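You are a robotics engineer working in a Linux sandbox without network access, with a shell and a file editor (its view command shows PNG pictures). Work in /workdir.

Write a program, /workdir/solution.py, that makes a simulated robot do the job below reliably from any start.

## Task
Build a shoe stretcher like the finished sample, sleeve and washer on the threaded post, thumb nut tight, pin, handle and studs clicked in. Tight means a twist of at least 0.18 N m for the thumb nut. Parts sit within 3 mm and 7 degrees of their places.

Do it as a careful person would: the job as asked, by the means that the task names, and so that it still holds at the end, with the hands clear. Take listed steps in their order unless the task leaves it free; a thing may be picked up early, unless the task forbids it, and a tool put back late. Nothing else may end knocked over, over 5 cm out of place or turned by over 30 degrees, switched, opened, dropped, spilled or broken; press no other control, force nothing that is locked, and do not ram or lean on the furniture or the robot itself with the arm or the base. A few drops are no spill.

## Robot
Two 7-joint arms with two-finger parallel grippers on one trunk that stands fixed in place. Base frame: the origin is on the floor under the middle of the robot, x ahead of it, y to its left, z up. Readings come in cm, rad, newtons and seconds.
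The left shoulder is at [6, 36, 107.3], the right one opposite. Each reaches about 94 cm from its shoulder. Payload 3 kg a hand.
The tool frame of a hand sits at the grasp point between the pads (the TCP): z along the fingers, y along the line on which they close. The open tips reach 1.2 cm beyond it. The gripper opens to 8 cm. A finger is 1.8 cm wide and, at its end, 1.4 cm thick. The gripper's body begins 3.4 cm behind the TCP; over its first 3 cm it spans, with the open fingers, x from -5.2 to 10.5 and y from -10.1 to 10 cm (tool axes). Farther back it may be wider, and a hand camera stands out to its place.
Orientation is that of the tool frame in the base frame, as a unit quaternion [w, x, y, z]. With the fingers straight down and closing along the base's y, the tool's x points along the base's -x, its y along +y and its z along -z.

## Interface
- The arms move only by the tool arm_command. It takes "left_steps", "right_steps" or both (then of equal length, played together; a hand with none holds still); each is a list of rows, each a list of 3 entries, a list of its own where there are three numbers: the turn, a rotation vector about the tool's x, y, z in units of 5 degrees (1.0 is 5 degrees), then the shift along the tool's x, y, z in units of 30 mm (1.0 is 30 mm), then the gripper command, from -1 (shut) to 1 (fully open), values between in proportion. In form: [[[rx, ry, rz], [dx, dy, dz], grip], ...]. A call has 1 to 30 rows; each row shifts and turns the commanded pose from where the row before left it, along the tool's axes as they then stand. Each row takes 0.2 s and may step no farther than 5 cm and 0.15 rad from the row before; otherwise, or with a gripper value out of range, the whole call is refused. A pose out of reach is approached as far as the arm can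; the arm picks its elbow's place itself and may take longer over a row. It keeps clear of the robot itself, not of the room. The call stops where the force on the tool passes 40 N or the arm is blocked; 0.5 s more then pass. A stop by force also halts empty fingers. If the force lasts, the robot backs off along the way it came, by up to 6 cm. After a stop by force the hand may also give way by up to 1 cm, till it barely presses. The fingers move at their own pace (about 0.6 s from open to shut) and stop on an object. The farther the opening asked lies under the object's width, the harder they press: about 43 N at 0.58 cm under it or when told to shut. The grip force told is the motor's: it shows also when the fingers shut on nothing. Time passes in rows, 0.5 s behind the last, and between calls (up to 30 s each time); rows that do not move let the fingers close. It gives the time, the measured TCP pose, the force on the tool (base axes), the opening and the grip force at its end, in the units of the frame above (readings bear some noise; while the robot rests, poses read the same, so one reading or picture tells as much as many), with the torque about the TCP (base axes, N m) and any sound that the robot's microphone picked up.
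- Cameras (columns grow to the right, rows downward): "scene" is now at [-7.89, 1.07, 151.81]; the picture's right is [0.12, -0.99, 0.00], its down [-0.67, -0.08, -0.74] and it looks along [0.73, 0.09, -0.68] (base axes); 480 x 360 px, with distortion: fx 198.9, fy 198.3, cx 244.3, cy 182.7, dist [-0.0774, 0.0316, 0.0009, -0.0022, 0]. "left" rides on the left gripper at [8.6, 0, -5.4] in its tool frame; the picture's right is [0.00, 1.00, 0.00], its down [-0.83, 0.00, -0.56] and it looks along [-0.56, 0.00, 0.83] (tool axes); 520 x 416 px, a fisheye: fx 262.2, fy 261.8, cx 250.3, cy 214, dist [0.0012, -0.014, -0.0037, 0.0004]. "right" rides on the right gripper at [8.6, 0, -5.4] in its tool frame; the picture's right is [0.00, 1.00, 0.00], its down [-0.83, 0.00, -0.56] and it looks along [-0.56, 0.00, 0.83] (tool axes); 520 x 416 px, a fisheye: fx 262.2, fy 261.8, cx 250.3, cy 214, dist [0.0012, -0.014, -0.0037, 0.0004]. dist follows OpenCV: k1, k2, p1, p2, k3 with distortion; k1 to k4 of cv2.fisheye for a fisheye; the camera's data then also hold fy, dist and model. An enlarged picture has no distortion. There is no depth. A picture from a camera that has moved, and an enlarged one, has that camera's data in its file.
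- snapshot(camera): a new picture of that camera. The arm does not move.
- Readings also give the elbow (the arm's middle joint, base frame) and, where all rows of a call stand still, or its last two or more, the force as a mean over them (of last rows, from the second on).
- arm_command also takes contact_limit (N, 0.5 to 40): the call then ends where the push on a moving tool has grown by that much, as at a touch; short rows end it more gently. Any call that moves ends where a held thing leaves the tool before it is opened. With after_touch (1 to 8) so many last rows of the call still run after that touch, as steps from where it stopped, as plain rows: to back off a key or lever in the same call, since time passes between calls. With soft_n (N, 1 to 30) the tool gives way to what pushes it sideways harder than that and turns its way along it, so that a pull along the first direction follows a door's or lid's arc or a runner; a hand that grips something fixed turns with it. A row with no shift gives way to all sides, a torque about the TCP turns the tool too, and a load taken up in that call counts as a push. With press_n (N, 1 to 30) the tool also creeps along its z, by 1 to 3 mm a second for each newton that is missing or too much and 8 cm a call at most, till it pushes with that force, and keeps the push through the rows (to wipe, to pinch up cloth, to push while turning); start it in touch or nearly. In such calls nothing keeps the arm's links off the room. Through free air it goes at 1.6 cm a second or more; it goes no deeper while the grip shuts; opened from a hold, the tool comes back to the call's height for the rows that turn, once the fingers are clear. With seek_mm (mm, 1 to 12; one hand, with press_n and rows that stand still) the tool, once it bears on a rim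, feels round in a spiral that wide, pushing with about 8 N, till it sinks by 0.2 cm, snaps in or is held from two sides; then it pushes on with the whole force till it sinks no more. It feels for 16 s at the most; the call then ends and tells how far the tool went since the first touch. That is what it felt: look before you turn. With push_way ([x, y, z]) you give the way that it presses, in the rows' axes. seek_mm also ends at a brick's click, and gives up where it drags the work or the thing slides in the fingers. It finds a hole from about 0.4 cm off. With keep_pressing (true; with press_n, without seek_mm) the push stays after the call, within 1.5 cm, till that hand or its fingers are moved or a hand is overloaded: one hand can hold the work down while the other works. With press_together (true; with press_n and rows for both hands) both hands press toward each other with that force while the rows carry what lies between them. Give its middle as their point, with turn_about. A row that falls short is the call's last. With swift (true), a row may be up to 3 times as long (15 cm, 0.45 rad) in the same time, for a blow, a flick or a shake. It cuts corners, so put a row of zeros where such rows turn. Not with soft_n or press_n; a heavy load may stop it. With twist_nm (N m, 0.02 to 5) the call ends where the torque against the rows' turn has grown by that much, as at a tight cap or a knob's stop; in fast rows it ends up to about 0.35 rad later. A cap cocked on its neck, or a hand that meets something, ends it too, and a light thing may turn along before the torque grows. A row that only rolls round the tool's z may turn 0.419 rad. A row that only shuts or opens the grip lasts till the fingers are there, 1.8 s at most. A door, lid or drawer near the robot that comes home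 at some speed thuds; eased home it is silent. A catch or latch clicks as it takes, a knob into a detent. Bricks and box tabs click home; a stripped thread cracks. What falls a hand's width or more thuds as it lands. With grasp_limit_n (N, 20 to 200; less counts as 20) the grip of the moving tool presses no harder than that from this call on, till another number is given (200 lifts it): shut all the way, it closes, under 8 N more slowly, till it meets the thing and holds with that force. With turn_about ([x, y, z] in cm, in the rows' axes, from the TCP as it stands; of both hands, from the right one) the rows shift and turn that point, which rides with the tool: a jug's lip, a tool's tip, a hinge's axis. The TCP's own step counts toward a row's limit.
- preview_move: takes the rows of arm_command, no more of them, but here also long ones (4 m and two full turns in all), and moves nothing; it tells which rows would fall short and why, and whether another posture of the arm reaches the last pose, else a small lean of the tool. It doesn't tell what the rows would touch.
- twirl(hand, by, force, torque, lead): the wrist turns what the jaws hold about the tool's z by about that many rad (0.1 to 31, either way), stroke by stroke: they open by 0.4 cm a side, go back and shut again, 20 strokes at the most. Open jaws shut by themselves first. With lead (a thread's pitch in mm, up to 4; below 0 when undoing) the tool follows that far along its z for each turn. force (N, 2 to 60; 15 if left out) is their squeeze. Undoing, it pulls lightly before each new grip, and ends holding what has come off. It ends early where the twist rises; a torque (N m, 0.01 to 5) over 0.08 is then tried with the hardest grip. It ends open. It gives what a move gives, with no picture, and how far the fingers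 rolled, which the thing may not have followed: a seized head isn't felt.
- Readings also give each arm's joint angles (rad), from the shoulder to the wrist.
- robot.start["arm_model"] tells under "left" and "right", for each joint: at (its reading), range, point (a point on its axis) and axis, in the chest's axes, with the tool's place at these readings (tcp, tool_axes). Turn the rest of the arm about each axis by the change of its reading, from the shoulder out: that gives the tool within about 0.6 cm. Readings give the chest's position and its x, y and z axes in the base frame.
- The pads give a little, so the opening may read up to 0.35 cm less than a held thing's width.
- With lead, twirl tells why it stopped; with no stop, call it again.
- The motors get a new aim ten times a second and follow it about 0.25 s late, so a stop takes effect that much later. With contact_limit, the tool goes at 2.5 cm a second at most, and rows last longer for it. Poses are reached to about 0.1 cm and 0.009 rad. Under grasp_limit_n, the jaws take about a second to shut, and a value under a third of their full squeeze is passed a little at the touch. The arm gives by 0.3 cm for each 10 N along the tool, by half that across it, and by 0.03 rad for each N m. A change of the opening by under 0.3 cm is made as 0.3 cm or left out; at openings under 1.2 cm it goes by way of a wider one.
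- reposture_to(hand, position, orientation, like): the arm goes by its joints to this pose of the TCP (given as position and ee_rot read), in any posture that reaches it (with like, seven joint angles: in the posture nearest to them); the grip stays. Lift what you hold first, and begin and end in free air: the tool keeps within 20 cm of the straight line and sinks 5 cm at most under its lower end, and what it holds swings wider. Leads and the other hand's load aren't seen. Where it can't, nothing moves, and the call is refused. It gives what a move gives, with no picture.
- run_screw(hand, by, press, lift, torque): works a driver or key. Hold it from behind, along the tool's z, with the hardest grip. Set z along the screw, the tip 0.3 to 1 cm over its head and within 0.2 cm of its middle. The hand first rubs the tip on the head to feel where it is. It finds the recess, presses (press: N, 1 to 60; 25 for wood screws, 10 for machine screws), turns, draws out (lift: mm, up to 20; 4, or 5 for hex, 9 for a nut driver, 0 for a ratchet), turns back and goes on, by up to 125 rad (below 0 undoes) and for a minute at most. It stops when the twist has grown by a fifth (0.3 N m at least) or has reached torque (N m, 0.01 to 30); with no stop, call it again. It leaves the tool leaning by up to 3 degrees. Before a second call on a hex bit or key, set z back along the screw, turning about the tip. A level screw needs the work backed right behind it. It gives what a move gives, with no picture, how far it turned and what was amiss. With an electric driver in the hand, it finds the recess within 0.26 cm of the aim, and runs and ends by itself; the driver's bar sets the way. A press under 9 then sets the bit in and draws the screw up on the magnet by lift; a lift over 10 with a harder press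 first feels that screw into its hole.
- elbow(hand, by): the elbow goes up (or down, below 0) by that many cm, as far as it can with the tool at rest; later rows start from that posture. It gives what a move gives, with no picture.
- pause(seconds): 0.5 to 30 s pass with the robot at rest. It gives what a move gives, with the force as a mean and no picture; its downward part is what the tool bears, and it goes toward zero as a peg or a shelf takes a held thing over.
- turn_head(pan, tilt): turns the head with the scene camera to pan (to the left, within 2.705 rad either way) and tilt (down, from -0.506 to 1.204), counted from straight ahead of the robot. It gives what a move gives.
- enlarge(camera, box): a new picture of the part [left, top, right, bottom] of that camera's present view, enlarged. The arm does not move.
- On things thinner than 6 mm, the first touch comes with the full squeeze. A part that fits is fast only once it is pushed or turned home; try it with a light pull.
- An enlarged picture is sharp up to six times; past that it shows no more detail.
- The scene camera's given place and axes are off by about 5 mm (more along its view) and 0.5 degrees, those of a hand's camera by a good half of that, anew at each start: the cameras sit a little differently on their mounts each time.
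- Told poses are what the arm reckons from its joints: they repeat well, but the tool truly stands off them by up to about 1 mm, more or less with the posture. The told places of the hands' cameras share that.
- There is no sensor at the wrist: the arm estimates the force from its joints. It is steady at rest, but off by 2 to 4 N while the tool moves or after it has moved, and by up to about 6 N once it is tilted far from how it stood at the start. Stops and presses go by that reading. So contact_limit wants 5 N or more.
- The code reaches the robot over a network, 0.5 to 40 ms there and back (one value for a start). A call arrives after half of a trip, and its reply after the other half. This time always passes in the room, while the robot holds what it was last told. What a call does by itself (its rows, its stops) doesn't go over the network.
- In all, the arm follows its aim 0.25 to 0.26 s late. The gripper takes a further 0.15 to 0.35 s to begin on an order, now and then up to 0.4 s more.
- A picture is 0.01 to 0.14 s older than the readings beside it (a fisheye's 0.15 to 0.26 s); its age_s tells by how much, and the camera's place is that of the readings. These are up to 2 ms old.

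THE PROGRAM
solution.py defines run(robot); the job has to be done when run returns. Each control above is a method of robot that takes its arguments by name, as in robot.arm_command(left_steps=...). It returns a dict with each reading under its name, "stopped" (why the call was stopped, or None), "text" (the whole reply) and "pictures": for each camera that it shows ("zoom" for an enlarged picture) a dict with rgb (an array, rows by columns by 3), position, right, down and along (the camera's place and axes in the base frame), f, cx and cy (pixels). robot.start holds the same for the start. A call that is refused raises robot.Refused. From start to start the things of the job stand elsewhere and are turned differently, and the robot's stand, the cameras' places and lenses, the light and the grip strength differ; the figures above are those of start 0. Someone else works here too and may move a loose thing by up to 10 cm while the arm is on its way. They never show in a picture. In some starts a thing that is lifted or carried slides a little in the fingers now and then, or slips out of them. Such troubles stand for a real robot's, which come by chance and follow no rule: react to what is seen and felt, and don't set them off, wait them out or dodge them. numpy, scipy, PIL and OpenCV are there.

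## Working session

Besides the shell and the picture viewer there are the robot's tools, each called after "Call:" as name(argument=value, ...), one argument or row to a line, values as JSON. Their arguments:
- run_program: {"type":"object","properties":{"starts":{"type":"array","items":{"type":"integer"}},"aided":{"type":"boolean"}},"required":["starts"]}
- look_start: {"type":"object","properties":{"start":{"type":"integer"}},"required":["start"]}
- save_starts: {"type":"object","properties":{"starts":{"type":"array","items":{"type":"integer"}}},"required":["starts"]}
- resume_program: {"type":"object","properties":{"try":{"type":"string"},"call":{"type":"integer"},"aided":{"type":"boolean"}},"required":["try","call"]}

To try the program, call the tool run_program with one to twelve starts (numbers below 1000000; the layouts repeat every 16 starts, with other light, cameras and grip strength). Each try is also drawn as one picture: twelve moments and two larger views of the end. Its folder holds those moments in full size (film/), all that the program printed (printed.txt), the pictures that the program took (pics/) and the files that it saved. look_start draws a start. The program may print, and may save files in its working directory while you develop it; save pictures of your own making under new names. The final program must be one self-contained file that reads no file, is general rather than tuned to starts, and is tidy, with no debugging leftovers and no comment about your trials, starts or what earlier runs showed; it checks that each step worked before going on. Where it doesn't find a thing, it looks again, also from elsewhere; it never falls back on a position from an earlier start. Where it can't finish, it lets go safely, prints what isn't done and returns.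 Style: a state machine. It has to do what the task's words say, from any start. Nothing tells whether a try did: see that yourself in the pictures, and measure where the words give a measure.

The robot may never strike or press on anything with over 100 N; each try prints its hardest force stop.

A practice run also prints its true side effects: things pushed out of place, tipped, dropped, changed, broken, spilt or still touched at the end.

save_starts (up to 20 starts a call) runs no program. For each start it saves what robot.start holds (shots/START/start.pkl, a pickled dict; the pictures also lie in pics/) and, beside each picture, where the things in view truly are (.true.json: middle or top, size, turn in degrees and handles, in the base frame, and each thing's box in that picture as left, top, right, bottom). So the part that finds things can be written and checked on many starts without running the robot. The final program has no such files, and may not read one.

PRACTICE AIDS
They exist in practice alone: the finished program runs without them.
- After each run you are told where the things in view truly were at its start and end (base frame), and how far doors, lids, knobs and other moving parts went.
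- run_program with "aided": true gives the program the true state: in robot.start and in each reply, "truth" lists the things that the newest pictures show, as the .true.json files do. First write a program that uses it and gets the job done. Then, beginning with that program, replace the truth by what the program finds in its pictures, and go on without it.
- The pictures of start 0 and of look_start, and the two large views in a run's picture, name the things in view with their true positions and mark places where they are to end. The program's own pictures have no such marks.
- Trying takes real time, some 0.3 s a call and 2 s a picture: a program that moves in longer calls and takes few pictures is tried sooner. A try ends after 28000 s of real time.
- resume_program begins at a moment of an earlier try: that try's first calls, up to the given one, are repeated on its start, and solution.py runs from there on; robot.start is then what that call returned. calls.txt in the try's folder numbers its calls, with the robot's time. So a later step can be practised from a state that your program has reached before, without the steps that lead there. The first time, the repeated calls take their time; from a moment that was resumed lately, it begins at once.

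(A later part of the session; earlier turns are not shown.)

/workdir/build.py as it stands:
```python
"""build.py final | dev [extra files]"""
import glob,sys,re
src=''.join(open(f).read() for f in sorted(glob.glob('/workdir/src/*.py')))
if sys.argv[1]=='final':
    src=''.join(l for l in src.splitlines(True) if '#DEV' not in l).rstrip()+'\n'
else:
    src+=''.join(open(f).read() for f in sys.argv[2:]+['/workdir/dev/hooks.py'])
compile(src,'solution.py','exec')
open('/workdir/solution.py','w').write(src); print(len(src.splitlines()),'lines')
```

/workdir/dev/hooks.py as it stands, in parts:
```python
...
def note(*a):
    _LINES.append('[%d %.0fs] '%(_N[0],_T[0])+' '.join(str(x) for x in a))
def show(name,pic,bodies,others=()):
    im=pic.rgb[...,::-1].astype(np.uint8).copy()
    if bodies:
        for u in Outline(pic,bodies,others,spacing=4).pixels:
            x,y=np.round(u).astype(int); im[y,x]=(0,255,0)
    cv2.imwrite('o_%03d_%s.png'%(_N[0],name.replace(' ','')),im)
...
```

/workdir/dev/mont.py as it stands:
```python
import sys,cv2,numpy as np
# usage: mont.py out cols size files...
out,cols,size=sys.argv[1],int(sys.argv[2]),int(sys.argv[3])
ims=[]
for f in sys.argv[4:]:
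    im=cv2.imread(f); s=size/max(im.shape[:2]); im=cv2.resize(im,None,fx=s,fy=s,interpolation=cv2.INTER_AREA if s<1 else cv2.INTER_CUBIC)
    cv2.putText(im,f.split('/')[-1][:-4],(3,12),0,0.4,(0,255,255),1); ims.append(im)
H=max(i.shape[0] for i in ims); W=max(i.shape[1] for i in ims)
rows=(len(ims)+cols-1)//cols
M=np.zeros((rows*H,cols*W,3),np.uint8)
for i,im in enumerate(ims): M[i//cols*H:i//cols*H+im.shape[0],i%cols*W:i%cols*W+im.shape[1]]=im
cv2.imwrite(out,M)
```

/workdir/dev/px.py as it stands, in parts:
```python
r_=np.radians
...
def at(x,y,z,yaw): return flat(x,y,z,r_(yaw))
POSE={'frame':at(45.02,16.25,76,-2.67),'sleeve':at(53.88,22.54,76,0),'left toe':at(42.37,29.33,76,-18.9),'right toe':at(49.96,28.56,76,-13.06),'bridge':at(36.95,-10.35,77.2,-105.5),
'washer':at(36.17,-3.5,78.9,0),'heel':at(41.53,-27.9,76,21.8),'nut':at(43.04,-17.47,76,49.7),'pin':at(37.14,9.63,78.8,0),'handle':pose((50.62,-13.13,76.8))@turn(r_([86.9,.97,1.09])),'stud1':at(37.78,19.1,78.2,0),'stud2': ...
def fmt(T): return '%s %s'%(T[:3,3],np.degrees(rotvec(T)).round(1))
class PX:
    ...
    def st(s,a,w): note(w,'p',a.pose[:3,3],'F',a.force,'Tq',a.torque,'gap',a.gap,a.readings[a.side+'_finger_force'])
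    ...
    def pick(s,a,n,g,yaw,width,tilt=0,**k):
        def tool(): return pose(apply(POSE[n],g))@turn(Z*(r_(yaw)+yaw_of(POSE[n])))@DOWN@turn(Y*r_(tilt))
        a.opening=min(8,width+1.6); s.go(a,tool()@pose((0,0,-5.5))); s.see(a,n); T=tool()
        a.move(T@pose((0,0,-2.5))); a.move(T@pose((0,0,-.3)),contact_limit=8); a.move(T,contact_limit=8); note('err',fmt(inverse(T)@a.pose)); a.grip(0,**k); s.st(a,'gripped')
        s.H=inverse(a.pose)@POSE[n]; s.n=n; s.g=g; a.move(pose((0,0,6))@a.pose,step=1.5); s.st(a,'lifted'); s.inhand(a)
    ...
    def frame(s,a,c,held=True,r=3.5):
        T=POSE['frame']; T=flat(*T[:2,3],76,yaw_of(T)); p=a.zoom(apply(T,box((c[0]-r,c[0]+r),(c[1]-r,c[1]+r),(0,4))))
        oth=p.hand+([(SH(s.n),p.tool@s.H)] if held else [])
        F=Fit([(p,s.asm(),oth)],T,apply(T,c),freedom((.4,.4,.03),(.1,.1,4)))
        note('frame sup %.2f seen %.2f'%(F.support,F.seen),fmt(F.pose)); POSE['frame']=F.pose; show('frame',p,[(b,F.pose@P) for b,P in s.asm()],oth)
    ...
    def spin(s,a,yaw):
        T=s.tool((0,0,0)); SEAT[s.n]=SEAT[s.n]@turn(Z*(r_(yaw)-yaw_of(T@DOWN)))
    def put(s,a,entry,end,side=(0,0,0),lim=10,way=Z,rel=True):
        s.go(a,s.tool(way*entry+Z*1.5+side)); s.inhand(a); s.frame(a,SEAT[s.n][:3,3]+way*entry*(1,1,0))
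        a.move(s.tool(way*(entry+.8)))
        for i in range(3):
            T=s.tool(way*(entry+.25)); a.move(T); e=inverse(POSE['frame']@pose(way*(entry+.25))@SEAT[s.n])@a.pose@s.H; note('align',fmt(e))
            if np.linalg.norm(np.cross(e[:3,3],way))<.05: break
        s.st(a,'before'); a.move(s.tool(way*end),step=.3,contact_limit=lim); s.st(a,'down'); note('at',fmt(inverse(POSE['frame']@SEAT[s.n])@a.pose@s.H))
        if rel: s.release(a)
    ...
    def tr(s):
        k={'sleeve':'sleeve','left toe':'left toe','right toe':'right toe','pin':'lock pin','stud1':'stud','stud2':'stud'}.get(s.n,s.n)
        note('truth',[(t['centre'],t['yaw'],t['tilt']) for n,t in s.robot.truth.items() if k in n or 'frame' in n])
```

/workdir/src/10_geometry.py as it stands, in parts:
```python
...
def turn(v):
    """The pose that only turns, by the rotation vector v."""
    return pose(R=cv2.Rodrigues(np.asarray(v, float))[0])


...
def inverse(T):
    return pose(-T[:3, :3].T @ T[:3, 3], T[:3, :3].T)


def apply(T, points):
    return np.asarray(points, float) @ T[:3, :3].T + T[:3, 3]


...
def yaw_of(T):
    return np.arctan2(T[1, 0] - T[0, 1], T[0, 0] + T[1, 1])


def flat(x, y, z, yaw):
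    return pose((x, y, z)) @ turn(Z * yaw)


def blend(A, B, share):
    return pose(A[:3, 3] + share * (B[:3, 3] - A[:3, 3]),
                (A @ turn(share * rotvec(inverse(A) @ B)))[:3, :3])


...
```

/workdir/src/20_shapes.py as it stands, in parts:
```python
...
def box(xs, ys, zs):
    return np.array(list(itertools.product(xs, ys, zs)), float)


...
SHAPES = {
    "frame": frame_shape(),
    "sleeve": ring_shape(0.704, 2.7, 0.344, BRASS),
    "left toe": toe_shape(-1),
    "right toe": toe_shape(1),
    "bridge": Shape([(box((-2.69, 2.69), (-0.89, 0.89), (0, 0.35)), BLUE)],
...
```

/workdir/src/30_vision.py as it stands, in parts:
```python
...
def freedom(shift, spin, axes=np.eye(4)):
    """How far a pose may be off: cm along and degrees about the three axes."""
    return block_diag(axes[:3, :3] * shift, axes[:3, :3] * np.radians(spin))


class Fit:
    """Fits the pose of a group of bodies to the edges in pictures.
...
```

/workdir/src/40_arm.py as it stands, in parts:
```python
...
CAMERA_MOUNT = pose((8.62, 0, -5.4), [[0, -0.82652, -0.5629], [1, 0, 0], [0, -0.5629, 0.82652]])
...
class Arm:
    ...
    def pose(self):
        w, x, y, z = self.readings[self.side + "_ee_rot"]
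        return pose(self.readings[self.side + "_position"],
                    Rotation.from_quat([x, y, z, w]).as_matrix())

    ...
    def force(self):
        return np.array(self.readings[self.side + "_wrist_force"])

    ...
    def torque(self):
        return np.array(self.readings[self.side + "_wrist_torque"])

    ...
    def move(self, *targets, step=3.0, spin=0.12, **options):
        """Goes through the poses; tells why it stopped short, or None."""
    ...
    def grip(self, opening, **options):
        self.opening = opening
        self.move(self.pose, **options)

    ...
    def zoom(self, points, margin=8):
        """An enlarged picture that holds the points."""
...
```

```bash
cd /workdir/runs/010_start5 && sed 's/; the commanded pose now lies.*//' notes.txt; python3 ../../dev/mont.py /workdir/pics/m.png 5 320 $(ls o_*.png | grep -v hand_ | head -15)
```

```text
[7 56s] calibrate left 0.96 [ 8.6   0.01 -5.53]
[13 59s] calibrate right 0.92 [ 8.65 -0.19 -5.42]
[16 63s] see left toe sup 1.00 [-0.05  0.09 -0.06] [ 0.2 -0.1 -0. ]
[19 66s] err [-0.    0.04 -0.02] [-0.4 -0.3  0. ]
[20 67s] gripped p [39.97 28.44 78.85] F [-0.9 -1.1  3.7] Tq [ 0.11  0.06 -0.18] gap 1.89 37.2
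[21 68s] lifted p [39.96 28.41 84.67] F [-1.9 -0.2 -1. ] Tq [-0.16 -0.19 -0.11] gap 1.89 37.0
[22 68s] inhand left toe sup 0.96 seen 0.87 change [-0.   -0.05  0.01] [-3.1  0.1  0.5]
[25 72s] inhand left toe sup 0.96 seen 0.87 change [ 0. -0.  0.] [-0.2 -0.   0. ]
[26 72s] frame sup 0.71 seen 0.59 [44.94 16.23 75.98] [ 0.3 -0.3 -3.3]
[28 74s] align [-0.05 -0.01  0.  ] [ 0.1 -0.1  0.2]
[28 74s] before p [42.92 14.59 82.88] F [-2.   0.   1.4] Tq [-0.02 -0.21  0.01] gap 1.89 37.0
[29 77s] down p [43.06 14.61 79.19] F [-2.1  0.5  2.4] Tq [-0.08 -0.18 -0.07] gap 1.89 36.9
[29 77s] at [ 0.06 -0.02 -0.  ] [-0.   0.3 -0.2]
[30 78s] open p [43.07 14.61 79.2 ] F [-1.9  0.4  2.7] Tq [-0.05 -0.16 -0.06] gap 2.38 0.1
[32 80s] frame sup 0.66 seen 0.73 [45.09 16.17 75.99] [ 0.   0.1 -3.9]
[32 80s] truth [([44.6, 9.2, 78.4], -4.0, 0), ([43.5, 20.3, 77.7], -4.0, 0)]
[37 89s] see bridge sup 1.00 [ 0.1  -0.01  0.11] [-0.  -0.2 -0. ]
[40 92s] err [-0.05 -0.04 -0.05] [-0.1 -0.1 -0.3]
[41 94s] gripped p [ 36.99 -10.46  78.6 ] F [-1.2 -1.5 -0.3] Tq [ 0.08 -0.04 -0.02] gap 1.73 37.0
[42 95s] lifted p [ 36.91 -10.48  84.58] F [ 0.  -1.2 -3.3] Tq [ 0.06 -0.02 -0.13] gap 1.73 37.1
[43 95s] inhand bridge sup 0.90 seen 0.77 change [ 0.02 -0.07  0.08] [ 0.  -0.4  0. ]
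[46 100s] inhand bridge sup 0.92 seen 0.77 change [-0.01  0.    0.01] [ 0.2 -0.1  0.1]
[47 100s] frame sup 0.73 seen 0.45 [45.18 16.12 75.86] [-0.   0.3 -4.2]
[49 102s] align [-0.02 -0.04 -0.  ] [0.1 0.1 0.1]
[49 102s] before p [45.24 16.15 82.33] F [ 0.5 -1.8 -1.4] Tq [ 0.15  0.12 -0.09] gap 1.73 37.0
[50 104s] down p [45.21 16.1  80.5 ] F [ 1.1 -1.7 -1. ] Tq [0.3  0.16 0.02] gap 1.73 37.6
[50 104s] at [-0.    0.01  0.17] [-0.3 -0.1  0.1]
[53 106s] frame sup 0.72 seen 0.62 [45.14 16.07 75.87] [ 0.1  0.4 -4.4]
[53 106s] truth [([44.6, 9.2, 78.4], -4.0, 0), ([45.2, 16.1, 79.3], 176.0, 0)]
[56 110s] see washer sup 0.85 [-0.03 -0.02 -0.01] [-0.  -0.2 -3.2]
[59 113s] err [0.06 0.03 0.03] [0.3 0.3 0.3]
[60 114s] gripped p [36.1  -3.48 79.81] F [ 0.6 -0.8 -0.5] Tq [ 0.24  0.01 -0.08] gap 1.67 37.2
[61 115s] lifted p [36.09 -3.49 85.83] F [-0.7 -2.2 -1.8] Tq [ 0.2  -0.15 -0.19] gap 1.67 37.0
[62 115s] inhand washer sup 0.78 seen 0.72 change [-0.    0.04  0.03] [-0.6  0.   0.3]
[65 119s] inhand washer sup 0.78 seen 0.72 change [-0.01 -0.    0.01] [-0.1 -0.   0.3]
[66 119s] frame sup 0.73 seen 0.52 [45.18 16.12 75.87] [ 0.1  0.5 -4.4]
[68 121s] align [0.05 0.01 0.03] [0.4 0.  0.2]
[68 121s] before p [45.23 16.12 81.97] F [ 0.1 -1.6 -1.9] Tq [0.04 0.   0.07] gap 1.67 37.2
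[69 122s] down p [45.21 16.06 80.7 ] F [ 0.4 -1.3  4.6] Tq [ 0.12 -0.04  0.06] gap 1.67 36.9
[69 122s] at [ 0.04 -0.06  0.41] [-0.1 -0.2  0.2]
[72 125s] frame sup 0.67 seen 0.64 [45.25 16.04 75.83] [ 0.   0.5 -4.7]
[72 125s] truth [([44.6, 9.1, 78.4], -4.0, 0), ([45.2, 16.0, 79.6], -86.0, 0)]
[75 130s] see nut sup 0.99 [-0.06 -0.11 -0.02] [-0.  -0.1 -0.1]
[78 133s] err [0.02 0.08 0.  ] [ 0.  -0.1  0. ]
[79 135s] gripped p [ 43.05 -17.52  77.43] F [-1.4 -2.1 -1. ] Tq [-0.01 -0.17 -0.08] gap 0.0 28.9
[80 136s] lifted p [ 43.01 -17.57  83.48] F [ 1.4 -0.9 -2.5] Tq [-0.04  0.24 -0.09] gap 0.0 28.8
[81 136s] inhand nut sup 0.35 seen 0.16 change [-0.19  0.   -0.12] [-0.1  2.5  0.1]
[84 142s] inhand nut sup 0.25 seen 0.16 change [-0.   -0.04 -0.  ] [ 0.1 -0.1 -0.7]
[85 142s] frame sup 0.60 seen 0.69 [45.22 16.11 75.91] [ 0.2  0.2 -4.6]
[87 144s] align [ 0.01 -0.02  0.01] [ 0.4 -0.  -0.3]
[87 144s] before p [45.27 15.86 82.34] F [ 0.4 -0.4  2.7] Tq [-0.06  0.02 -0.05] gap 0.0 28.8
[88 145s]   > arm_command stopped in row 4 (right hand): the force on the tool changed by as much as was asked
[88 145s] down p [45.28 15.89 82.01] F [ 0.6 -0.6  1.9] Tq [ 0.06  0.22 -0.07] gap 0.0 29.1
[88 145s] at [ 0.   -0.05  1.08] [ 0.2  0.2 -0.3]
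[89 147s] turned p [45.42 15.94 82.  ] F [ 2.  -3.1  9.5] Tq [-0.06  0.25  0.06] gap 0.0 28.9
[89 147s] [ 0.02 -0.15  0.01] [ -0.4  -0.6 120.5]
[92 153s] frame sup 0.77 seen 0.70 [45.17 16.1  75.9 ] [-0.1  0.2 -4.4]
[92 153s] truth [([44.6, 9.2, 78.4], -4.0, 0), ([47.5, -25.1, 76.7], 51.0, 0)]
[93 155s] regrip p [45.29 15.88 81.54] F [ 0.4 -0.7  0.8] Tq [ 0.11 -0.01  0.03] gap 0.46 36.9
[94 157s] turned p [45.32 16.02 81.35] F [ 0.1 -0.8  6.1] Tq [-0.18  0.03 -0.1 ] gap 0.49 37.1
[94 157s] [-0.1  -0.1   0.19] [  0.2   0.1 120.3]
[97 162s] frame sup 0.77 seen 0.70 [45.43 16.09 75.94] [-0.   0.2 -7.3]
[97 162s] truth [([44.5, 9.2, 78.4], -7.0, 0), ([47.5, -25.1, 76.7], 51.0, 0)]
[98 164s] regrip p [45.28 15.91 81.02] F [-0.6 -1.5 -0.6] Tq [ 0.11 -0.12 -0.07] gap 0.51 37.2
[99 166s] turned p [45.44 15.98 80.93] F [ 2.7 -2.7  7. ] Tq [-0.24 -0.01 -0.03] gap 0.51 36.5
[99 166s] [ 0.02 -0.17  0.09] [  0.8  -0.2 120.7]
[100 167s]   > arm_command heard: thud, thud, thud
[102 171s] frame sup 0.17 seen 0.67 [45.66 16.49 76.  ] [ 0.1 -0.   1.7]
[102 171s] truth [([48.7, 10.8, 78.4], 19.0, 0), ([47.5, -25.1, 76.7], 51.0, 0)]
[103 173s] regrip p [45.45 16.02 80.85] F [ 0.8 -1.3  8.3] Tq [ 0.28 -0.22 -0.02] gap 0.51 36.6
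[104 175s] turned p [45.49 16.01 80.9 ] F [ 1.3 -1.3 10.3] Tq [ 0.01 -0.22 -0.04] gap 0.51 36.6
[104 175s] [ 0.03 -0.03 -0.05] [  0.    0.7 120.2]
[107 180s] frame sup 0.75 seen 0.68 [44.71 18.47 75.99] [-0.1 -0.  11.3]
[107 180s] truth [([46.0, 11.7, 78.4], 11.0, 0), ([47.5, -25.1, 76.7], 51.0, 0)]
[108 182s] regrip p [45.32 15.91 80.4 ] F [-0.9 -1.  -0.3] Tq [ 0.1  -0.09 -0.01] gap 0.0 27.7
[108 182s] real 256 s, cpu 8 s
```

View /workdir/runs/010_start5/film.png

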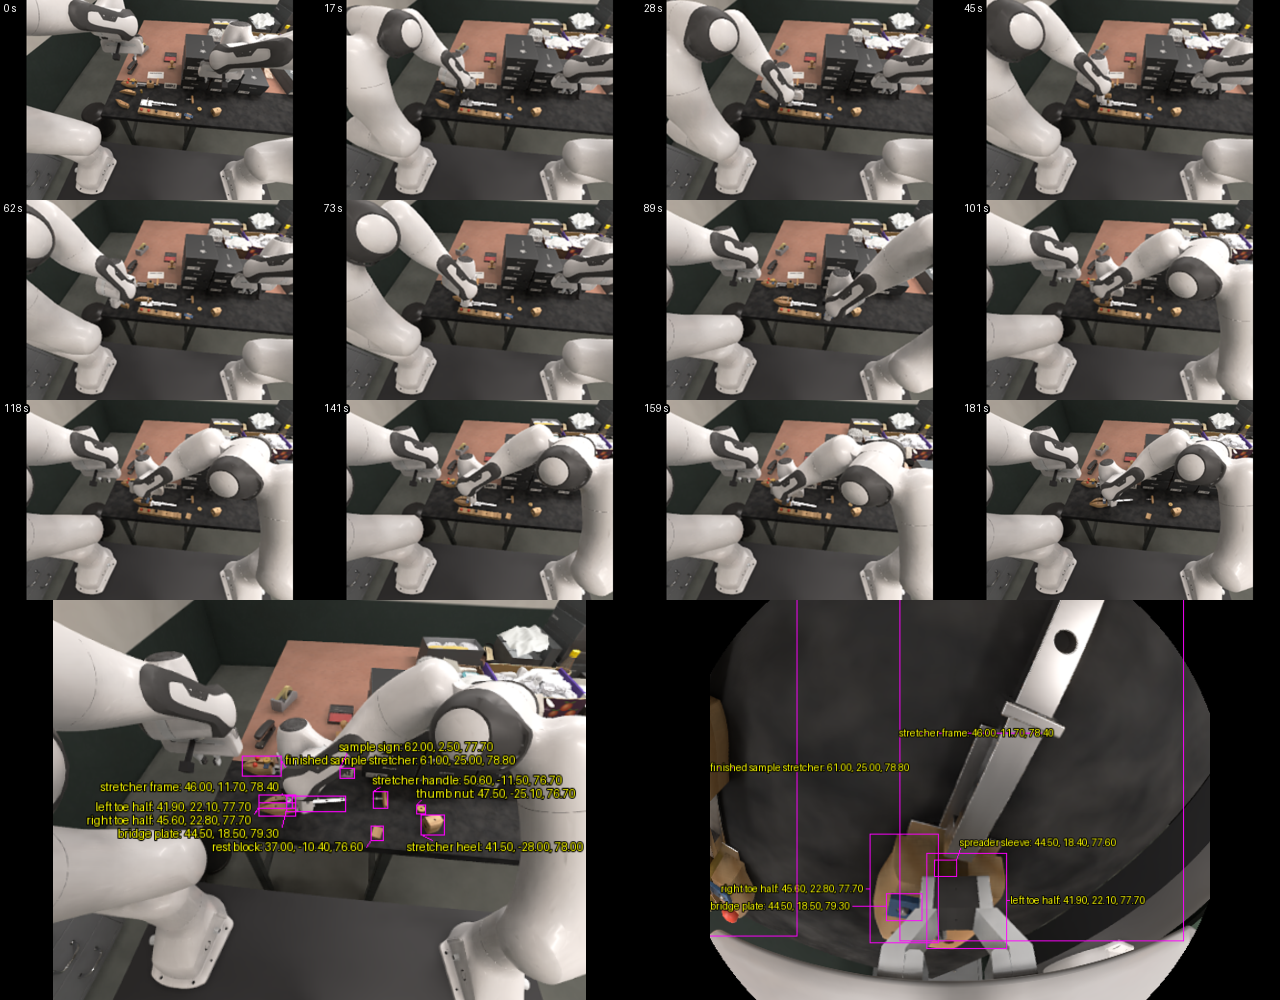

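View /workdir/pics/m.png

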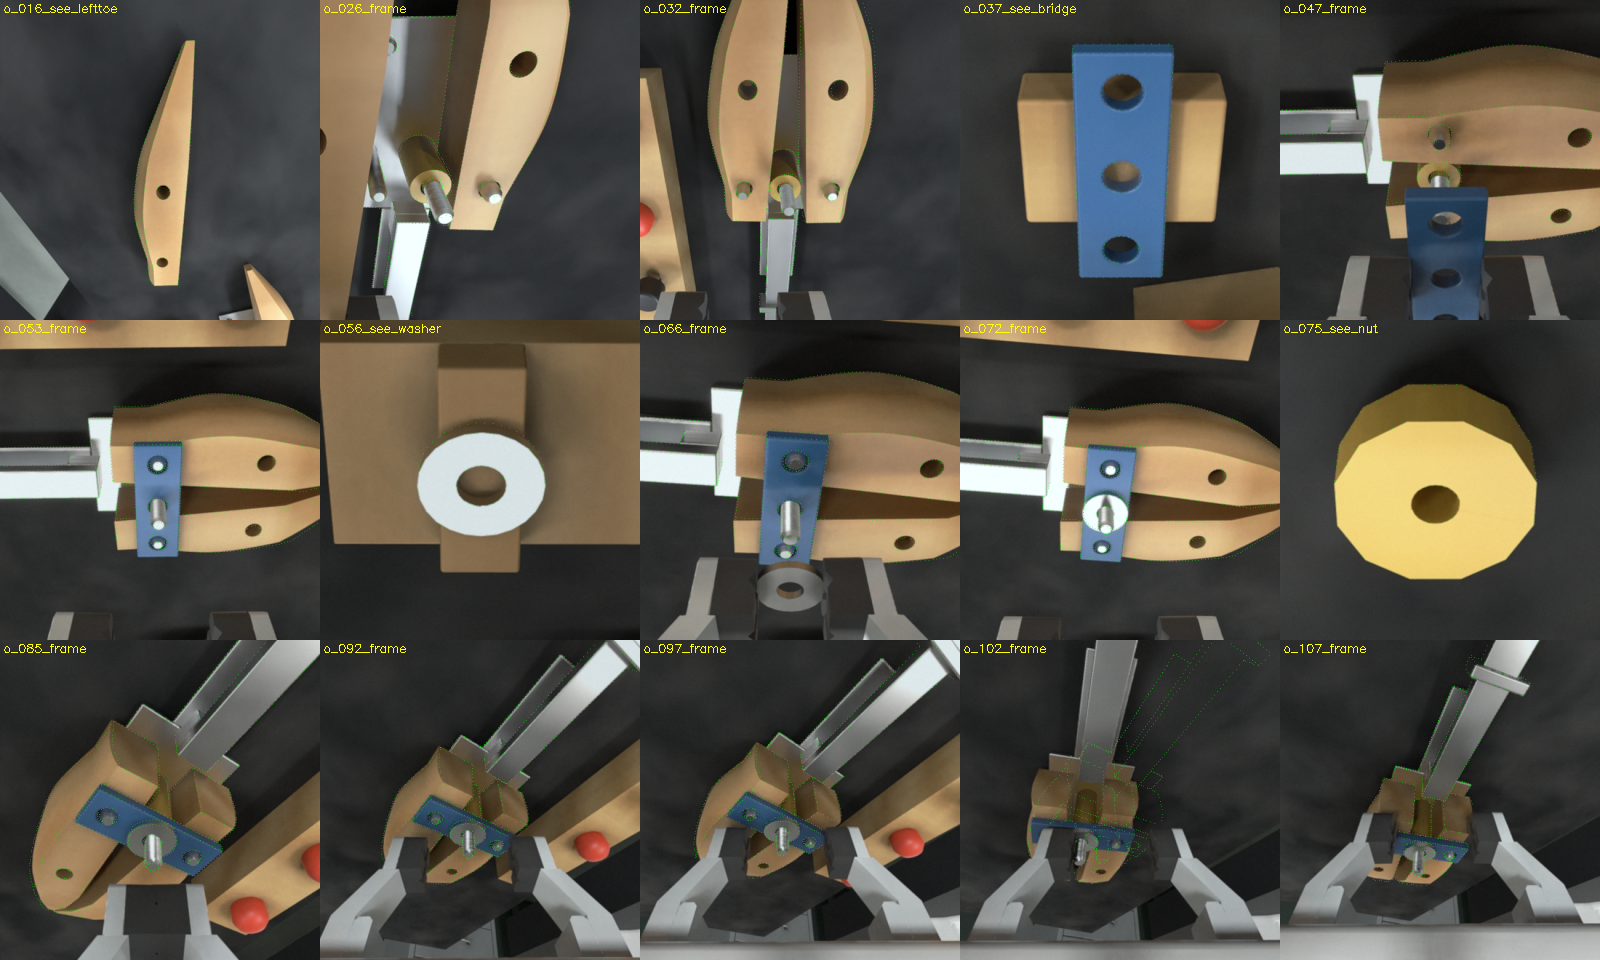

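```bash
cd /workdir
cat > dev/px2.py <<'E'
def nutfit(s,a):
    T=POSE['frame']; p=a.zoom(apply(T,box((-2.5,2.5),(-2.5,2.5),(3,6)))); sh=SHAPES['nut']; best=None
    for y in (0,10,20):
        G=T@flat(0,0,4.0,r_(y)); F=Fit([(p,[(sh,np.eye(4))],p.hand)],G,apply(G,sh.middle),freedom((.03,.03,.3),(.2,.2,5)))
        if best is None or F.support>best.support: best=F
    note('nut sup %.2f'%best.support,fmt(inverse(T)@best.pose)); show('nut',p,[(sh,best.pose)],p.hand)
def run(robot):
    s=PX(robot,['sleeve','right toe','left toe','bridge','washer']); L,R=s.L,s.R
    L.mount=pose((8.61,.02,-5.52),CAMERA_MOUNT[:3,:3]); R.mount=pose((8.64,-.19,-5.43),CAMERA_MOUNT[:3,:3])
    POSE['nut']=at(47.5,-25.1,76,51); POSE['frame']=at(45.2,16.1,76,-4.5)
    s.pick(R,'nut',(0,0,1.6),-45,2.7); assert R.gap>2; s.spin(R,120); s.put(R,1.15,0.3,lim=6,rel=False); nutfit(s,R)
    for i in range(16):
        T=R.pose; R.opening=0
        R.move(T,T,T,press_n=15); s.st(R,'pressed'); T=pose(R.pose[:3,3],T[:3,:3])
        why=R.move(T@turn(Z*1.57),T@turn(Z*3.14),spin=.15,press_n=15,twist_nm=.3); s.st(R,'turned'); note(fmt(inverse(T)@R.pose)); s.tr()
        R.move(R.pose,R.pose,R.pose); s.st(R,'rest')
        R.grip(3.8); B=pose(R.pose[:3,3],T[:3,:3]); R.move(blend(B,R.pose@turn(-Z*.1),.5),B,spin=.14); s.frame(R,(0,0,2),False,4.5); nutfit(s,R); s.tr()
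        if why or abs(yaw_of(POSE['frame']))>.2: break
        R.grip(0); s.st(R,'regrip'); assert R.gap>2
E
python3 build.py dev dev/px.py dev/px2.py
```

```text
714 lines
```

Call:
resume_program(
  try="010_start5",
  call=80,
  aided=true,
)

```text
start 5: the program ran to its end; ended at 81 s after 10 calls; force stops 0; side effects: ss left is still touched; picture: runs/011_start5/film.png
truly, at the start (base frame, cm): stretcher frame middle [44.6, 9.3, 78.4], turned -3.0 degrees; spreader sleeve middle [53.8, 22.5, 77.3], turned -74.0 degrees; left toe half middle [41.9, 33.8, 77.4], turned -19.0 degrees; right toe half middle [52.6, 32.1, 77.4], turned -13.0 degrees; bridge plate middle [36.9, -10.4, 77.4], turned -105.0 degrees; washer middle [36.1, -3.5, 79.0], turned -94.0 degrees; stretcher heel middle [41.5, -28.0, 78.0], turned 22.0 degrees; thumb nut middle [43.0, -17.5, 76.7], turned 50.0 degrees; lock pin middle [37.1, 9.7, 78.0], turned -94.0 degrees; stretcher handle middle [50.6, -11.5, 76.7], turned 1.0 degrees; pressure stud middle [37.8, 19.1, 78.4], turned -94.0 degrees; pressure stud middle [37.4, 14.4, 78.4], turned -94.0 degrees; rest block middle [36.9, -10.4, 76.6], turned -105.0 degrees; shoe box lid middle [75.1, -14.9, 99.8], turned -90.0 degrees; empty size 38 shoe box middle [75.1, -14.9, 98.3], turned -90.0 degrees; finished sample stretcher middle [61.0, 25.0, 78.8], turned 0.0 degrees
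truly, at the end (base frame, cm): stretcher frame middle [44.6, 9.2, 78.4], turned -3.0 degrees; spreader sleeve middle [44.9, 16.1, 77.6], turned -72.0 degrees; left toe half middle [41.0, 20.5, 82.8], turned -3.0 degrees; right toe half middle [47.0, 20.1, 77.7], turned -3.0 degrees; bridge plate middle [36.9, -10.4, 77.4], turned -105.0 degrees; stretcher heel middle [45.9, -35.6, 78.0], turned 23.0 degrees; thumb nut middle [43.0, -17.5, 76.7], turned 50.0 degrees; lock pin middle [37.1, 9.7, 78.0], turned -94.0 degrees; stretcher handle middle [50.6, -11.5, 76.7], turned 1.0 degrees; pressure stud middle [37.8, 19.1, 78.4], turned -94.0 degrees; pressure stud middle [37.4, 14.4, 78.4], turned -94.0 degrees; peg block middle [36.9, 7.7, 77.4], turned -94.0 degrees; rest block middle [36.9, -10.4, 76.6], turned -105.0 degrees; finished sample stretcher middle [61.0, 25.0, 78.8], turned 0.0 degrees; sample sign middle [62.0, 2.5, 77.7], turned -90.0 degrees; shoe box lid middle [75.0, -34.5, 81.9], turned -91.0 degrees
Traceback (most recent call last):
  File "solution.py", line 711, in run
    try: _run(Spy(robot))
         ~~~~^^^^^^^^^^^^
  File "solution.py", line 672, in run
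    s.pick(R,'nut',(0,0,1.6),-45,2.7); assert R.gap>2; s.spin(R,120); s.put(R,1.15,0.3,lim=6,rel=False); nutfit(s,R)
                                              ^^^^^^^
AssertionError

[10 81s] real 14 s, cpu 1 s
```

Call:
resume_program(
  try="010_start5",
  call=134,
  aided=true,
)

```text
start 5: the program ran to its end; ended at 180 s after 35 calls; force stops 0; side effects: none; picture: runs/012_start5/film.png
truly, at the start (base frame, cm): stretcher frame middle [44.6, 9.3, 78.4], turned -3.0 degrees; spreader sleeve middle [53.8, 22.5, 77.3], turned -74.0 degrees; left toe half middle [41.9, 33.8, 77.4], turned -19.0 degrees; right toe half middle [52.6, 32.1, 77.4], turned -13.0 degrees; bridge plate middle [36.9, -10.4, 77.4], turned -105.0 degrees; washer middle [36.1, -3.5, 79.0], turned -94.0 degrees; stretcher heel middle [41.5, -28.0, 78.0], turned 22.0 degrees; thumb nut middle [43.0, -17.5, 76.7], turned 50.0 degrees; lock pin middle [37.1, 9.7, 78.0], turned -94.0 degrees; stretcher handle middle [50.6, -11.5, 76.7], turned 1.0 degrees; pressure stud middle [37.8, 19.1, 78.4], turned -94.0 degrees; pressure stud middle [37.4, 14.4, 78.4], turned -94.0 degrees; rest block middle [36.9, -10.4, 76.6], turned -105.0 degrees; shoe box lid middle [75.1, -14.9, 99.8], turned -90.0 degrees; empty size 38 shoe box middle [75.1, -14.9, 98.3], turned -90.0 degrees; finished sample stretcher middle [61.0, 25.0, 78.8], turned 0.0 degrees
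truly, at the end (base frame, cm): stretcher frame middle [44.0, 9.7, 78.4], turned -11.0 degrees; spreader sleeve middle [45.3, 16.5, 77.6], turned -80.0 degrees; left toe half middle [44.2, 20.9, 77.7], turned -10.0 degrees; right toe half middle [47.8, 20.2, 77.7], turned -10.0 degrees; bridge plate middle [45.2, 16.5, 79.3], turned 170.0 degrees; washer middle [45.2, 16.5, 79.6], turned -92.0 degrees; stretcher heel middle [41.5, -28.0, 78.0], turned 22.0 degrees; thumb nut middle [45.3, 16.5, 80.9], turned -37.0 degrees; lock pin middle [37.1, 9.7, 78.0], turned -94.0 degrees; stretcher handle middle [50.6, -11.5, 76.7], turned 1.0 degrees; pressure stud middle [37.8, 19.1, 78.4], turned -94.0 degrees; pressure stud middle [37.4, 14.4, 78.4], turned -94.0 degrees; peg block middle [36.9, 7.7, 77.4], turned -94.0 degrees; finished sample stretcher middle [61.0, 25.0, 78.8], turned 0.0 degrees; sample sign middle [62.0, 2.5, 77.7], turned -90.0 degrees; inspection card middle [73.0, 15.0, 76.1], turned -86.0 degrees
[35 180s] real 103 s, cpu 3 s
```

```bash
cd /workdir/runs/012_start5 && sed 's/; the commanded pose now lies.*//' notes.txt | cut -c1-260
```

```text
[4 138s] see nut sup 0.99 [-0.03 -0.02 -0.02] [ 0.   0.  -0.4]
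[7 141s] err [ 0.05 -0.08  0.01] [0.3 0.1 0.6]
[8 143s] gripped p [ 47.44 -25.2   77.56] F [1.7 0.2 1.3] Tq [-0.05  0.22 -0.1 ] gap 2.73 36.6
[9 144s] lifted p [ 47.48 -25.21  83.6 ] F [ 1.5 -0.8 -2.3] Tq [-0.01  0.14 -0.15] gap 2.73 36.8
[10 144s] inhand nut sup 0.98 seen 0.77 change [ 0.06 -0.04  0.02] [ 0.2  0.1 -0. ]
[13 150s] inhand nut sup 0.99 seen 0.77 change [-0.03 -0.    0.02] [ 0.  -0.1  0. ]
[14 150s] frame sup 0.65 seen 0.65 [45.14 16.11 75.86] [-0.3  0.2 -3.9]
[16 152s] align [ 0.05 -0.02 -0.01] [-0.1  0.1  0.1]
[17 153s] align [ 0.01  0.11 -0.03] [-0.1  0.1  0.1]
[18 154s] align [-0.03 -0.03  0.04] [0.4 0.1 0.1]
[18 154s] before p [45.23 16.17 82.62] F [-1.6 -2.3 -0.8] Tq [ 0.22 -0.16  0.03] gap 2.73 36.8
[19 155s]   > arm_command stopped in row 3 (right hand): the force on the tool changed by as much as was asked
[19 155s] down p [45.25 16.14 82.24] F [ 1.6 -1.8 -1.7] Tq [ 0.17  0.06 -0.14] gap 2.73 37.6
[19 155s] at [-0.06 -0.02  1.06] [0.2 0.1 0.1]
[20 155s] nut sup 0.83 [ 0.09 -0.04  4.8 ] [ 0.6  0.3 19.3]
[21 156s] pressed p [45.24 16.26 81.82] F [-1.9 -5.  15.8] Tq [ 0.07  0.16 -0.09] gap 2.73 37.6
[22 164s] turned p [45.24 16.34 81.61] F [-2.7 -4.4 14.8] Tq [ 0.3  -0.25 -0.14] gap 2.7 37.0
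[22 164s] [-0.07 -0.04  0.21] [ -0.2  -0.1 179.8]
[22 164s] truth [([44.6, 9.4, 78.4], -5.0, 0), ([45.2, 16.3, 80.9], -12.0, 0)]
[23 165s] rest p [45.24 16.34 81.61] F [-2.3 -4.  14.3] Tq [ 0.25 -0.25 -0.15] gap 2.7 37.4
[26 172s] frame sup 0.71 seen 0.70 [45.18 16.5  75.95] [-0.1  0.1 -2.9]
[27 172s] nut sup 0.95 [ 0.06 -0.03  4.23] [ 0.1 -0.1 23.1]
[27 172s] truth [([44.8, 9.6, 78.4], -3.0, 0), ([45.2, 16.5, 80.9], -10.0, 0)]
[28 173s] regrip p [45.18 16.23 80.93] F [ 0.  -3.3  3.1] Tq [ 0.26 -0.01 -0.1 ] gap 2.73 37.4
[29 174s] pressed p [45.18 16.23 80.92] F [-2.1 -6.3 14.6] Tq [ 0.24  0.08 -0.12] gap 2.73 37.2
[30 176s]   > arm_command stopped in row 4 (right hand): the torque grew by the amount asked; the commanded pose is now the measured one
[30 176s] turned p [45.35 16.29 80.89] F [ 0.9 -2.2  1.3] Tq [-0.03  0.19 -0.02] gap 2.73 37.1
[30 176s] [ 0.03 -0.18  0.03] [-0.  -0.5 27. ]
[30 176s] truth [([44.0, 9.7, 78.4], -11.0, 0), ([45.3, 16.5, 80.9], -37.0, 0)]
[31 177s] rest p [45.36 16.3  80.89] F [ 1.  -2.3 -0.6] Tq [-0.03  0.22 -0.01] gap 2.73 37.1
[34 180s] frame sup 0.73 seen 0.71 [45.37 16.4  75.94] [ -0.1  -0.2 -10.2]
[35 180s] nut sup 0.97 [-0.01  0.02  4.22] [-0.  -0.   3.6]
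[35 180s] truth [([44.0, 9.7, 78.4], -11.0, 0), ([45.3, 16.5, 80.9], -37.0, 0)]
[35 180s] real 103 s, cpu 3 s
```

```bash
cd /workdir && python3 - <<'E'
s=open('dev/px2.py').read()
s=s[:s.index("    POSE['nut']=at(47.5")]+'''    POSE['frame']=at(45.18,16.5,76,-2.9); s.n='nut'; B=pose((45.2,16.5,81.45),R.pose[:3,:3]); R.opening=3.8
    for i in range(16):
        B[:2,3]=POSE['frame'][:2,3]; R.move(B); R.grip(0); s.st(R,'regrip'); assert R.gap>2
        T=R.pose; R.move(T,T,T,press_n=15); T=pose(R.pose[:3,3],B[:3,:3]); q=R.torque[2]
        why=R.move(T@turn(Z*1.57),T@turn(Z*3.14),spin=.15,press_n=15,twist_nm=.3); s.st(R,'turned'); note(fmt(inverse(T)@R.pose),'tq0',q)
        R.move(pose((0,0,.03*R.force[2]))@R.pose); s.st(R,'rest')
        R.grip(3.8); B[:2,3]=R.pose[:2,3]; R.move(blend(B,pose(B[:3,3],R.pose[:3,:3])@turn(-Z*.1),.5),B,spin=.14); s.frame(R,(0,0,2),False,4.5); nutfit(s,R); s.tr()
        if why or abs(yaw_of(POSE['frame']))>.2: break
'''
open('dev/px2.py','w').write(s)
E
python3 build.py dev dev/px.py dev/px2.py
```

```text
712 lines
```

Call:
resume_program(
  try="012_start5",
  call=161,
  aided=true,
)

```text
start 5: the program ran to its end; ended at 375 s after 109 calls; force stops 0; side effects: none; picture: runs/013_start5/film.png
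truly, at the start (base frame, cm): stretcher frame middle [44.6, 9.3, 78.4], turned -3.0 degrees; spreader sleeve middle [53.8, 22.5, 77.3], turned -74.0 degrees; left toe half middle [41.9, 33.8, 77.4], turned -19.0 degrees; right toe half middle [52.6, 32.1, 77.4], turned -13.0 degrees; bridge plate middle [36.9, -10.4, 77.4], turned -105.0 degrees; washer middle [36.1, -3.5, 79.0], turned -94.0 degrees; stretcher heel middle [41.5, -28.0, 78.0], turned 22.0 degrees; thumb nut middle [43.0, -17.5, 76.7], turned 50.0 degrees; lock pin middle [37.1, 9.7, 78.0], turned -94.0 degrees; stretcher handle middle [50.6, -11.5, 76.7], turned 1.0 degrees; pressure stud middle [37.8, 19.1, 78.4], turned -94.0 degrees; pressure stud middle [37.4, 14.4, 78.4], turned -94.0 degrees; rest block middle [36.9, -10.4, 76.6], turned -105.0 degrees; shoe box lid middle [75.1, -14.9, 99.8], turned -90.0 degrees; empty size 38 shoe box middle [75.1, -14.9, 98.3], turned -90.0 degrees; finished sample stretcher middle [61.0, 25.0, 78.8], turned 0.0 degrees
truly, at the end (base frame, cm): stretcher frame middle [45.7, 10.9, 78.4], turned -2.0 degrees; spreader sleeve middle [45.9, 17.8, 77.6], turned -72.0 degrees; left toe half middle [44.3, 22.1, 77.7], turned -2.0 degrees; right toe half middle [47.9, 21.9, 77.7], turned -1.0 degrees; bridge plate middle [46.0, 17.9, 79.3], turned 178.0 degrees; washer middle [45.9, 17.9, 79.6], turned -84.0 degrees; stretcher heel middle [41.5, -28.0, 78.0], turned 22.0 degrees; thumb nut middle [46.0, 17.9, 80.4], turned 112.0 degrees; lock pin middle [37.1, 9.7, 78.0], turned -94.0 degrees; stretcher handle middle [50.6, -11.5, 76.7], turned 1.0 degrees; pressure stud middle [37.8, 19.1, 78.4], turned -94.0 degrees; pressure stud middle [37.4, 14.4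, 78.4], turned -94.0 degrees; peg block middle [36.9, 7.7, 77.4], turned -94.0 degrees; finished sample stretcher middle [61.0, 25.0, 78.8], turned 0.0 degrees; sample sign middle [62.0, 2.5, 77.7], turned -90.0 degrees; inspection card middle [73.0, 15.0, 76.1], turned -86.0 degrees
[109 375s] real 550 s, cpu 8 s
```

```bash
cd /workdir/runs/013_start5 && sed 's/; the commanded pose .*//' notes.txt | grep -v "truth\|regrip" | cut -c1-200
```

```text
[4 183s] turned p [45.4  16.48 81.01] F [-1.9 -7.9 17.2] Tq [ 0.13 -0.17 -0.01] gap 2.54 37.1
[4 183s] [ 0.16 -0.06  0.27] [ -0.6  -0.  179.6] tq0 -0.21
[5 184s] rest p [45.4  16.5  81.01] F [-0.8 -4.8  8.5] Tq [ 0.18 -0.28  0.  ] gap 2.54 37.2
[9 191s] frame sup 0.69 seen 0.70 [45.42 16.6  75.95] [-0.1  0.1 -3.1]
[10 191s] nut sup 0.96 [-0.07 -0.02  4.2 ] [ 0.1 -0.1 10.9]
[14 200s] turned p [45.38 16.74 81.38] F [-2.4 -5.1 13.2] Tq [ 0.28  0.14 -0.05] gap 2.54 37.1
[14 200s] [-0.03 -0.09  0.13] [  -0.1    0.2 -180. ] tq0 -0.14
[15 201s] rest p [45.38 16.74 81.37] F [ 0.  -1.9  5.8] Tq [ 0.4  -0.12 -0.1 ] gap 2.54 36.9
[18 208s] frame sup 0.70 seen 0.70 [45.4  16.71 75.95] [-0.2  0.  -3.1]
[19 208s] nut sup 0.98 [-0.02 -0.04  4.12] [ 0.2 -0.1 10.8]
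[23 216s] turned p [45.42 17.08 81.27] F [-1.1 -2.  14.1] Tq [0.44 0.1  0.07] gap 2.54 37.3
[23 216s] [-0.32 -0.13  0.11] [ -0.1  -0.6 179.4] tq0 -0.08
[24 217s] rest p [45.42 16.98 81.28] F [-1.1 -0.3  8.1] Tq [ 0.53 -0.15 -0.07] gap 2.54 36.6
[27 224s] frame sup 0.69 seen 0.69 [45.45 17.14 75.96] [-0.1  0.  -2. ]
[28 224s] nut sup 0.93 [-0.   -0.03  4.1 ] [ 0.  -0.1 12.2]
[32 232s] turned p [45.56 17.31 81.15] F [-1.9 -6.8 16.3] Tq [ 0.23  0.12 -0.02] gap 2.54 36.6
[32 232s] [-0.03 -0.09  0.16] [ -0.1   0.2 179.8] tq0 -0.04
[33 233s] rest p [45.56 17.29 81.16] F [ 1.5 -2.   5.4] Tq [ 0.13  0.13 -0.01] gap 2.54 37.5
[36 240s] frame sup 0.68 seen 0.69 [45.5  17.29 75.94] [-0.1  0.  -2.3]
[37 240s] nut sup 0.97 [ 0.08 -0.05  4.04] [ 0.2  0.  10.4]
[41 249s] turned p [45.6  17.3  81.37] F [-0.3 -5.7 13.6] Tq [ 0.09  0.08 -0.05] gap 2.54 37.3
[41 249s] [ 0.09 -0.07  0.04] [   0.7    0.2 -179.7] tq0 -0.07
[42 249s] rest p [45.61 17.31 81.37] F [ 0.1 -3.   6.3] Tq [ 0.09 -0.05 -0.04] gap 2.54 37.1
[45 256s] frame sup 0.69 seen 0.70 [45.66 17.3  75.92] [-0.2  0.  -1.8]
[46 256s] nut sup 0.99 [-0.06  0.    4.03] [ 0.1 -0.1  9.5]
[50 264s] turned p [45.7  17.61 81.35] F [-2.  -2.8 13.1] Tq [ 0.3  -0.03  0.  ] gap 2.54 37.0
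[50 264s] [-0.21 -0.1   0.14] [ -0.8  -0.6 179.9] tq0 -0.06
[51 265s] rest p [45.71 17.59 81.35] F [0.  0.5 6.1] Tq [ 0.31 -0.13  0.02] gap 2.54 36.5
[54 272s] frame sup 0.70 seen 0.69 [45.68 17.43 75.93] [-0.1  0.  -2.2]
[55 272s] nut sup 0.96 [0.06 0.   3.94] [ 0.1  0.  10.2]
[59 280s] turned p [45.74 17.5  81.28] F [-2.1 -6.6 16.4] Tq [0.14 0.28 0.08] gap 2.54 37.0
[59 280s] [ 0.04 -0.02  0.09] [   0.6    0.  -179.7] tq0 -0.05
[60 281s] rest p [45.75 17.52 81.28] F [ 0.5 -3.1  7.9] Tq [0.21 0.3  0.09] gap 2.54 37.3
[63 288s] frame sup 0.67 seen 0.69 [45.68 17.51 75.95] [-0.2  0.1 -2.3]
[64 288s] nut sup 0.97 [ 0.02 -0.02  3.9 ] [ 0.2  0.  10.4]
[68 297s] turned p [45.76 17.59 81.21] F [-2.1 -4.8 16.9] Tq [ 0.18  0.13 -0.03] gap 2.54 37.1
[68 297s] [ 0.02 -0.01  0.11] [ -0.6   0.1 180. ] tq0 -0.03
[69 297s] rest p [45.76 17.57 81.21] F [ 1.  -0.7  7.7] Tq [ 0.23  0.14 -0.14] gap 2.54 37.2
[72 304s] frame sup 0.64 seen 0.69 [45.69 17.53 75.93] [-0.2 -0.  -1.9]
[73 304s] nut sup 0.99 [ 0.05 -0.    3.83] [ 0.2  0.  10.2]
[77 315s] turned p [45.73 17.71 81.28] F [ 0.4 -1.4 15.2] Tq [ 0.13  0.1  -0.06] gap 2.54 37.2
[77 315s] [-0.18 -0.04  0.2 ] [ -0.2   0.1 179.6] tq0 -0.16
[78 316s] rest p [45.74 17.71 81.27] F [0.5 0.5 7.9] Tq [ 0.22  0.11 -0.01] gap 2.54 37.2
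[81 323s] frame sup 0.66 seen 0.69 [45.87 17.58 75.97] [-0.1 -0.  -2.1]
[82 323s] nut sup 0.98 [-0.07 -0.01  3.82] [ 0.  -0.1 10. ]
[86 335s] turned p [45.89 17.81 81.2 ] F [-0.5 -0.5 16. ] Tq [0.06 0.2  0.06] gap 2.54 37.3
[86 335s] [-0.12 -0.14  0.22] [ -0.6   0.1 179.4] tq0 -0.16
[87 335s] rest p [45.85 17.76 81.2 ] F [2.  1.1 6.5] Tq [ 0.21  0.14 -0.06] gap 2.54 37.6
[90 342s] frame sup 0.66 seen 0.70 [45.89 17.76 75.95] [-0.1  0.  -2.3]
[91 342s] nut sup 0.97 [ 0.02 -0.07  3.75] [ 0.2  0.  10.4]
[95 356s] turned p [45.99 17.69 81.23] F [-0.5 -5.5 14.2] Tq [ 0.18  0.05 -0.13] gap 2.54 36.8
[95 356s] [ 0.14 -0.02  0.23] [   0.2   -0.3 -179.9] tq0 -0.14
[96 357s] rest p [45.99 17.69 81.23] F [ 2.3 -2.4  7.2] Tq [ 0.14  0.16 -0.13] gap 2.54 37.5
[99 363s] frame sup 0.66 seen 0.71 [45.97 17.75 75.97] [-0.1  0.  -3. ]
[100 363s] nut sup 0.97 [-0.   -0.03  3.68] [ 0.1 -0.  10.6]
[104 370s]   > arm_command stopped in row 10 (right hand): the torque grew by the amount asked
[104 370s] turned p [45.98 17.87 81.3 ] F [ 1.  -1.2 -1.9] Tq [ 0.22  0.12 -0.09] gap 2.54 36.8
[104 370s] [-0.03 -0.04  0.12] [ 0.2 -0.2 77.1] tq0 -0.11
[105 371s] rest p [45.98 17.87 81.3 ] F [ 0.5 -2.3  0.1] Tq [ 0.19  0.16 -0.07] gap 2.54 37.1
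[108 375s] frame sup 0.69 seen 0.71 [45.89 17.93 75.92] [-0.1  0.1 -1.7]
[109 375s] nut sup 0.99 [ 0.08 -0.06  3.71] [ 0.1  0.  23.3]
[109 375s] real 550 s, cpu 8 s
```

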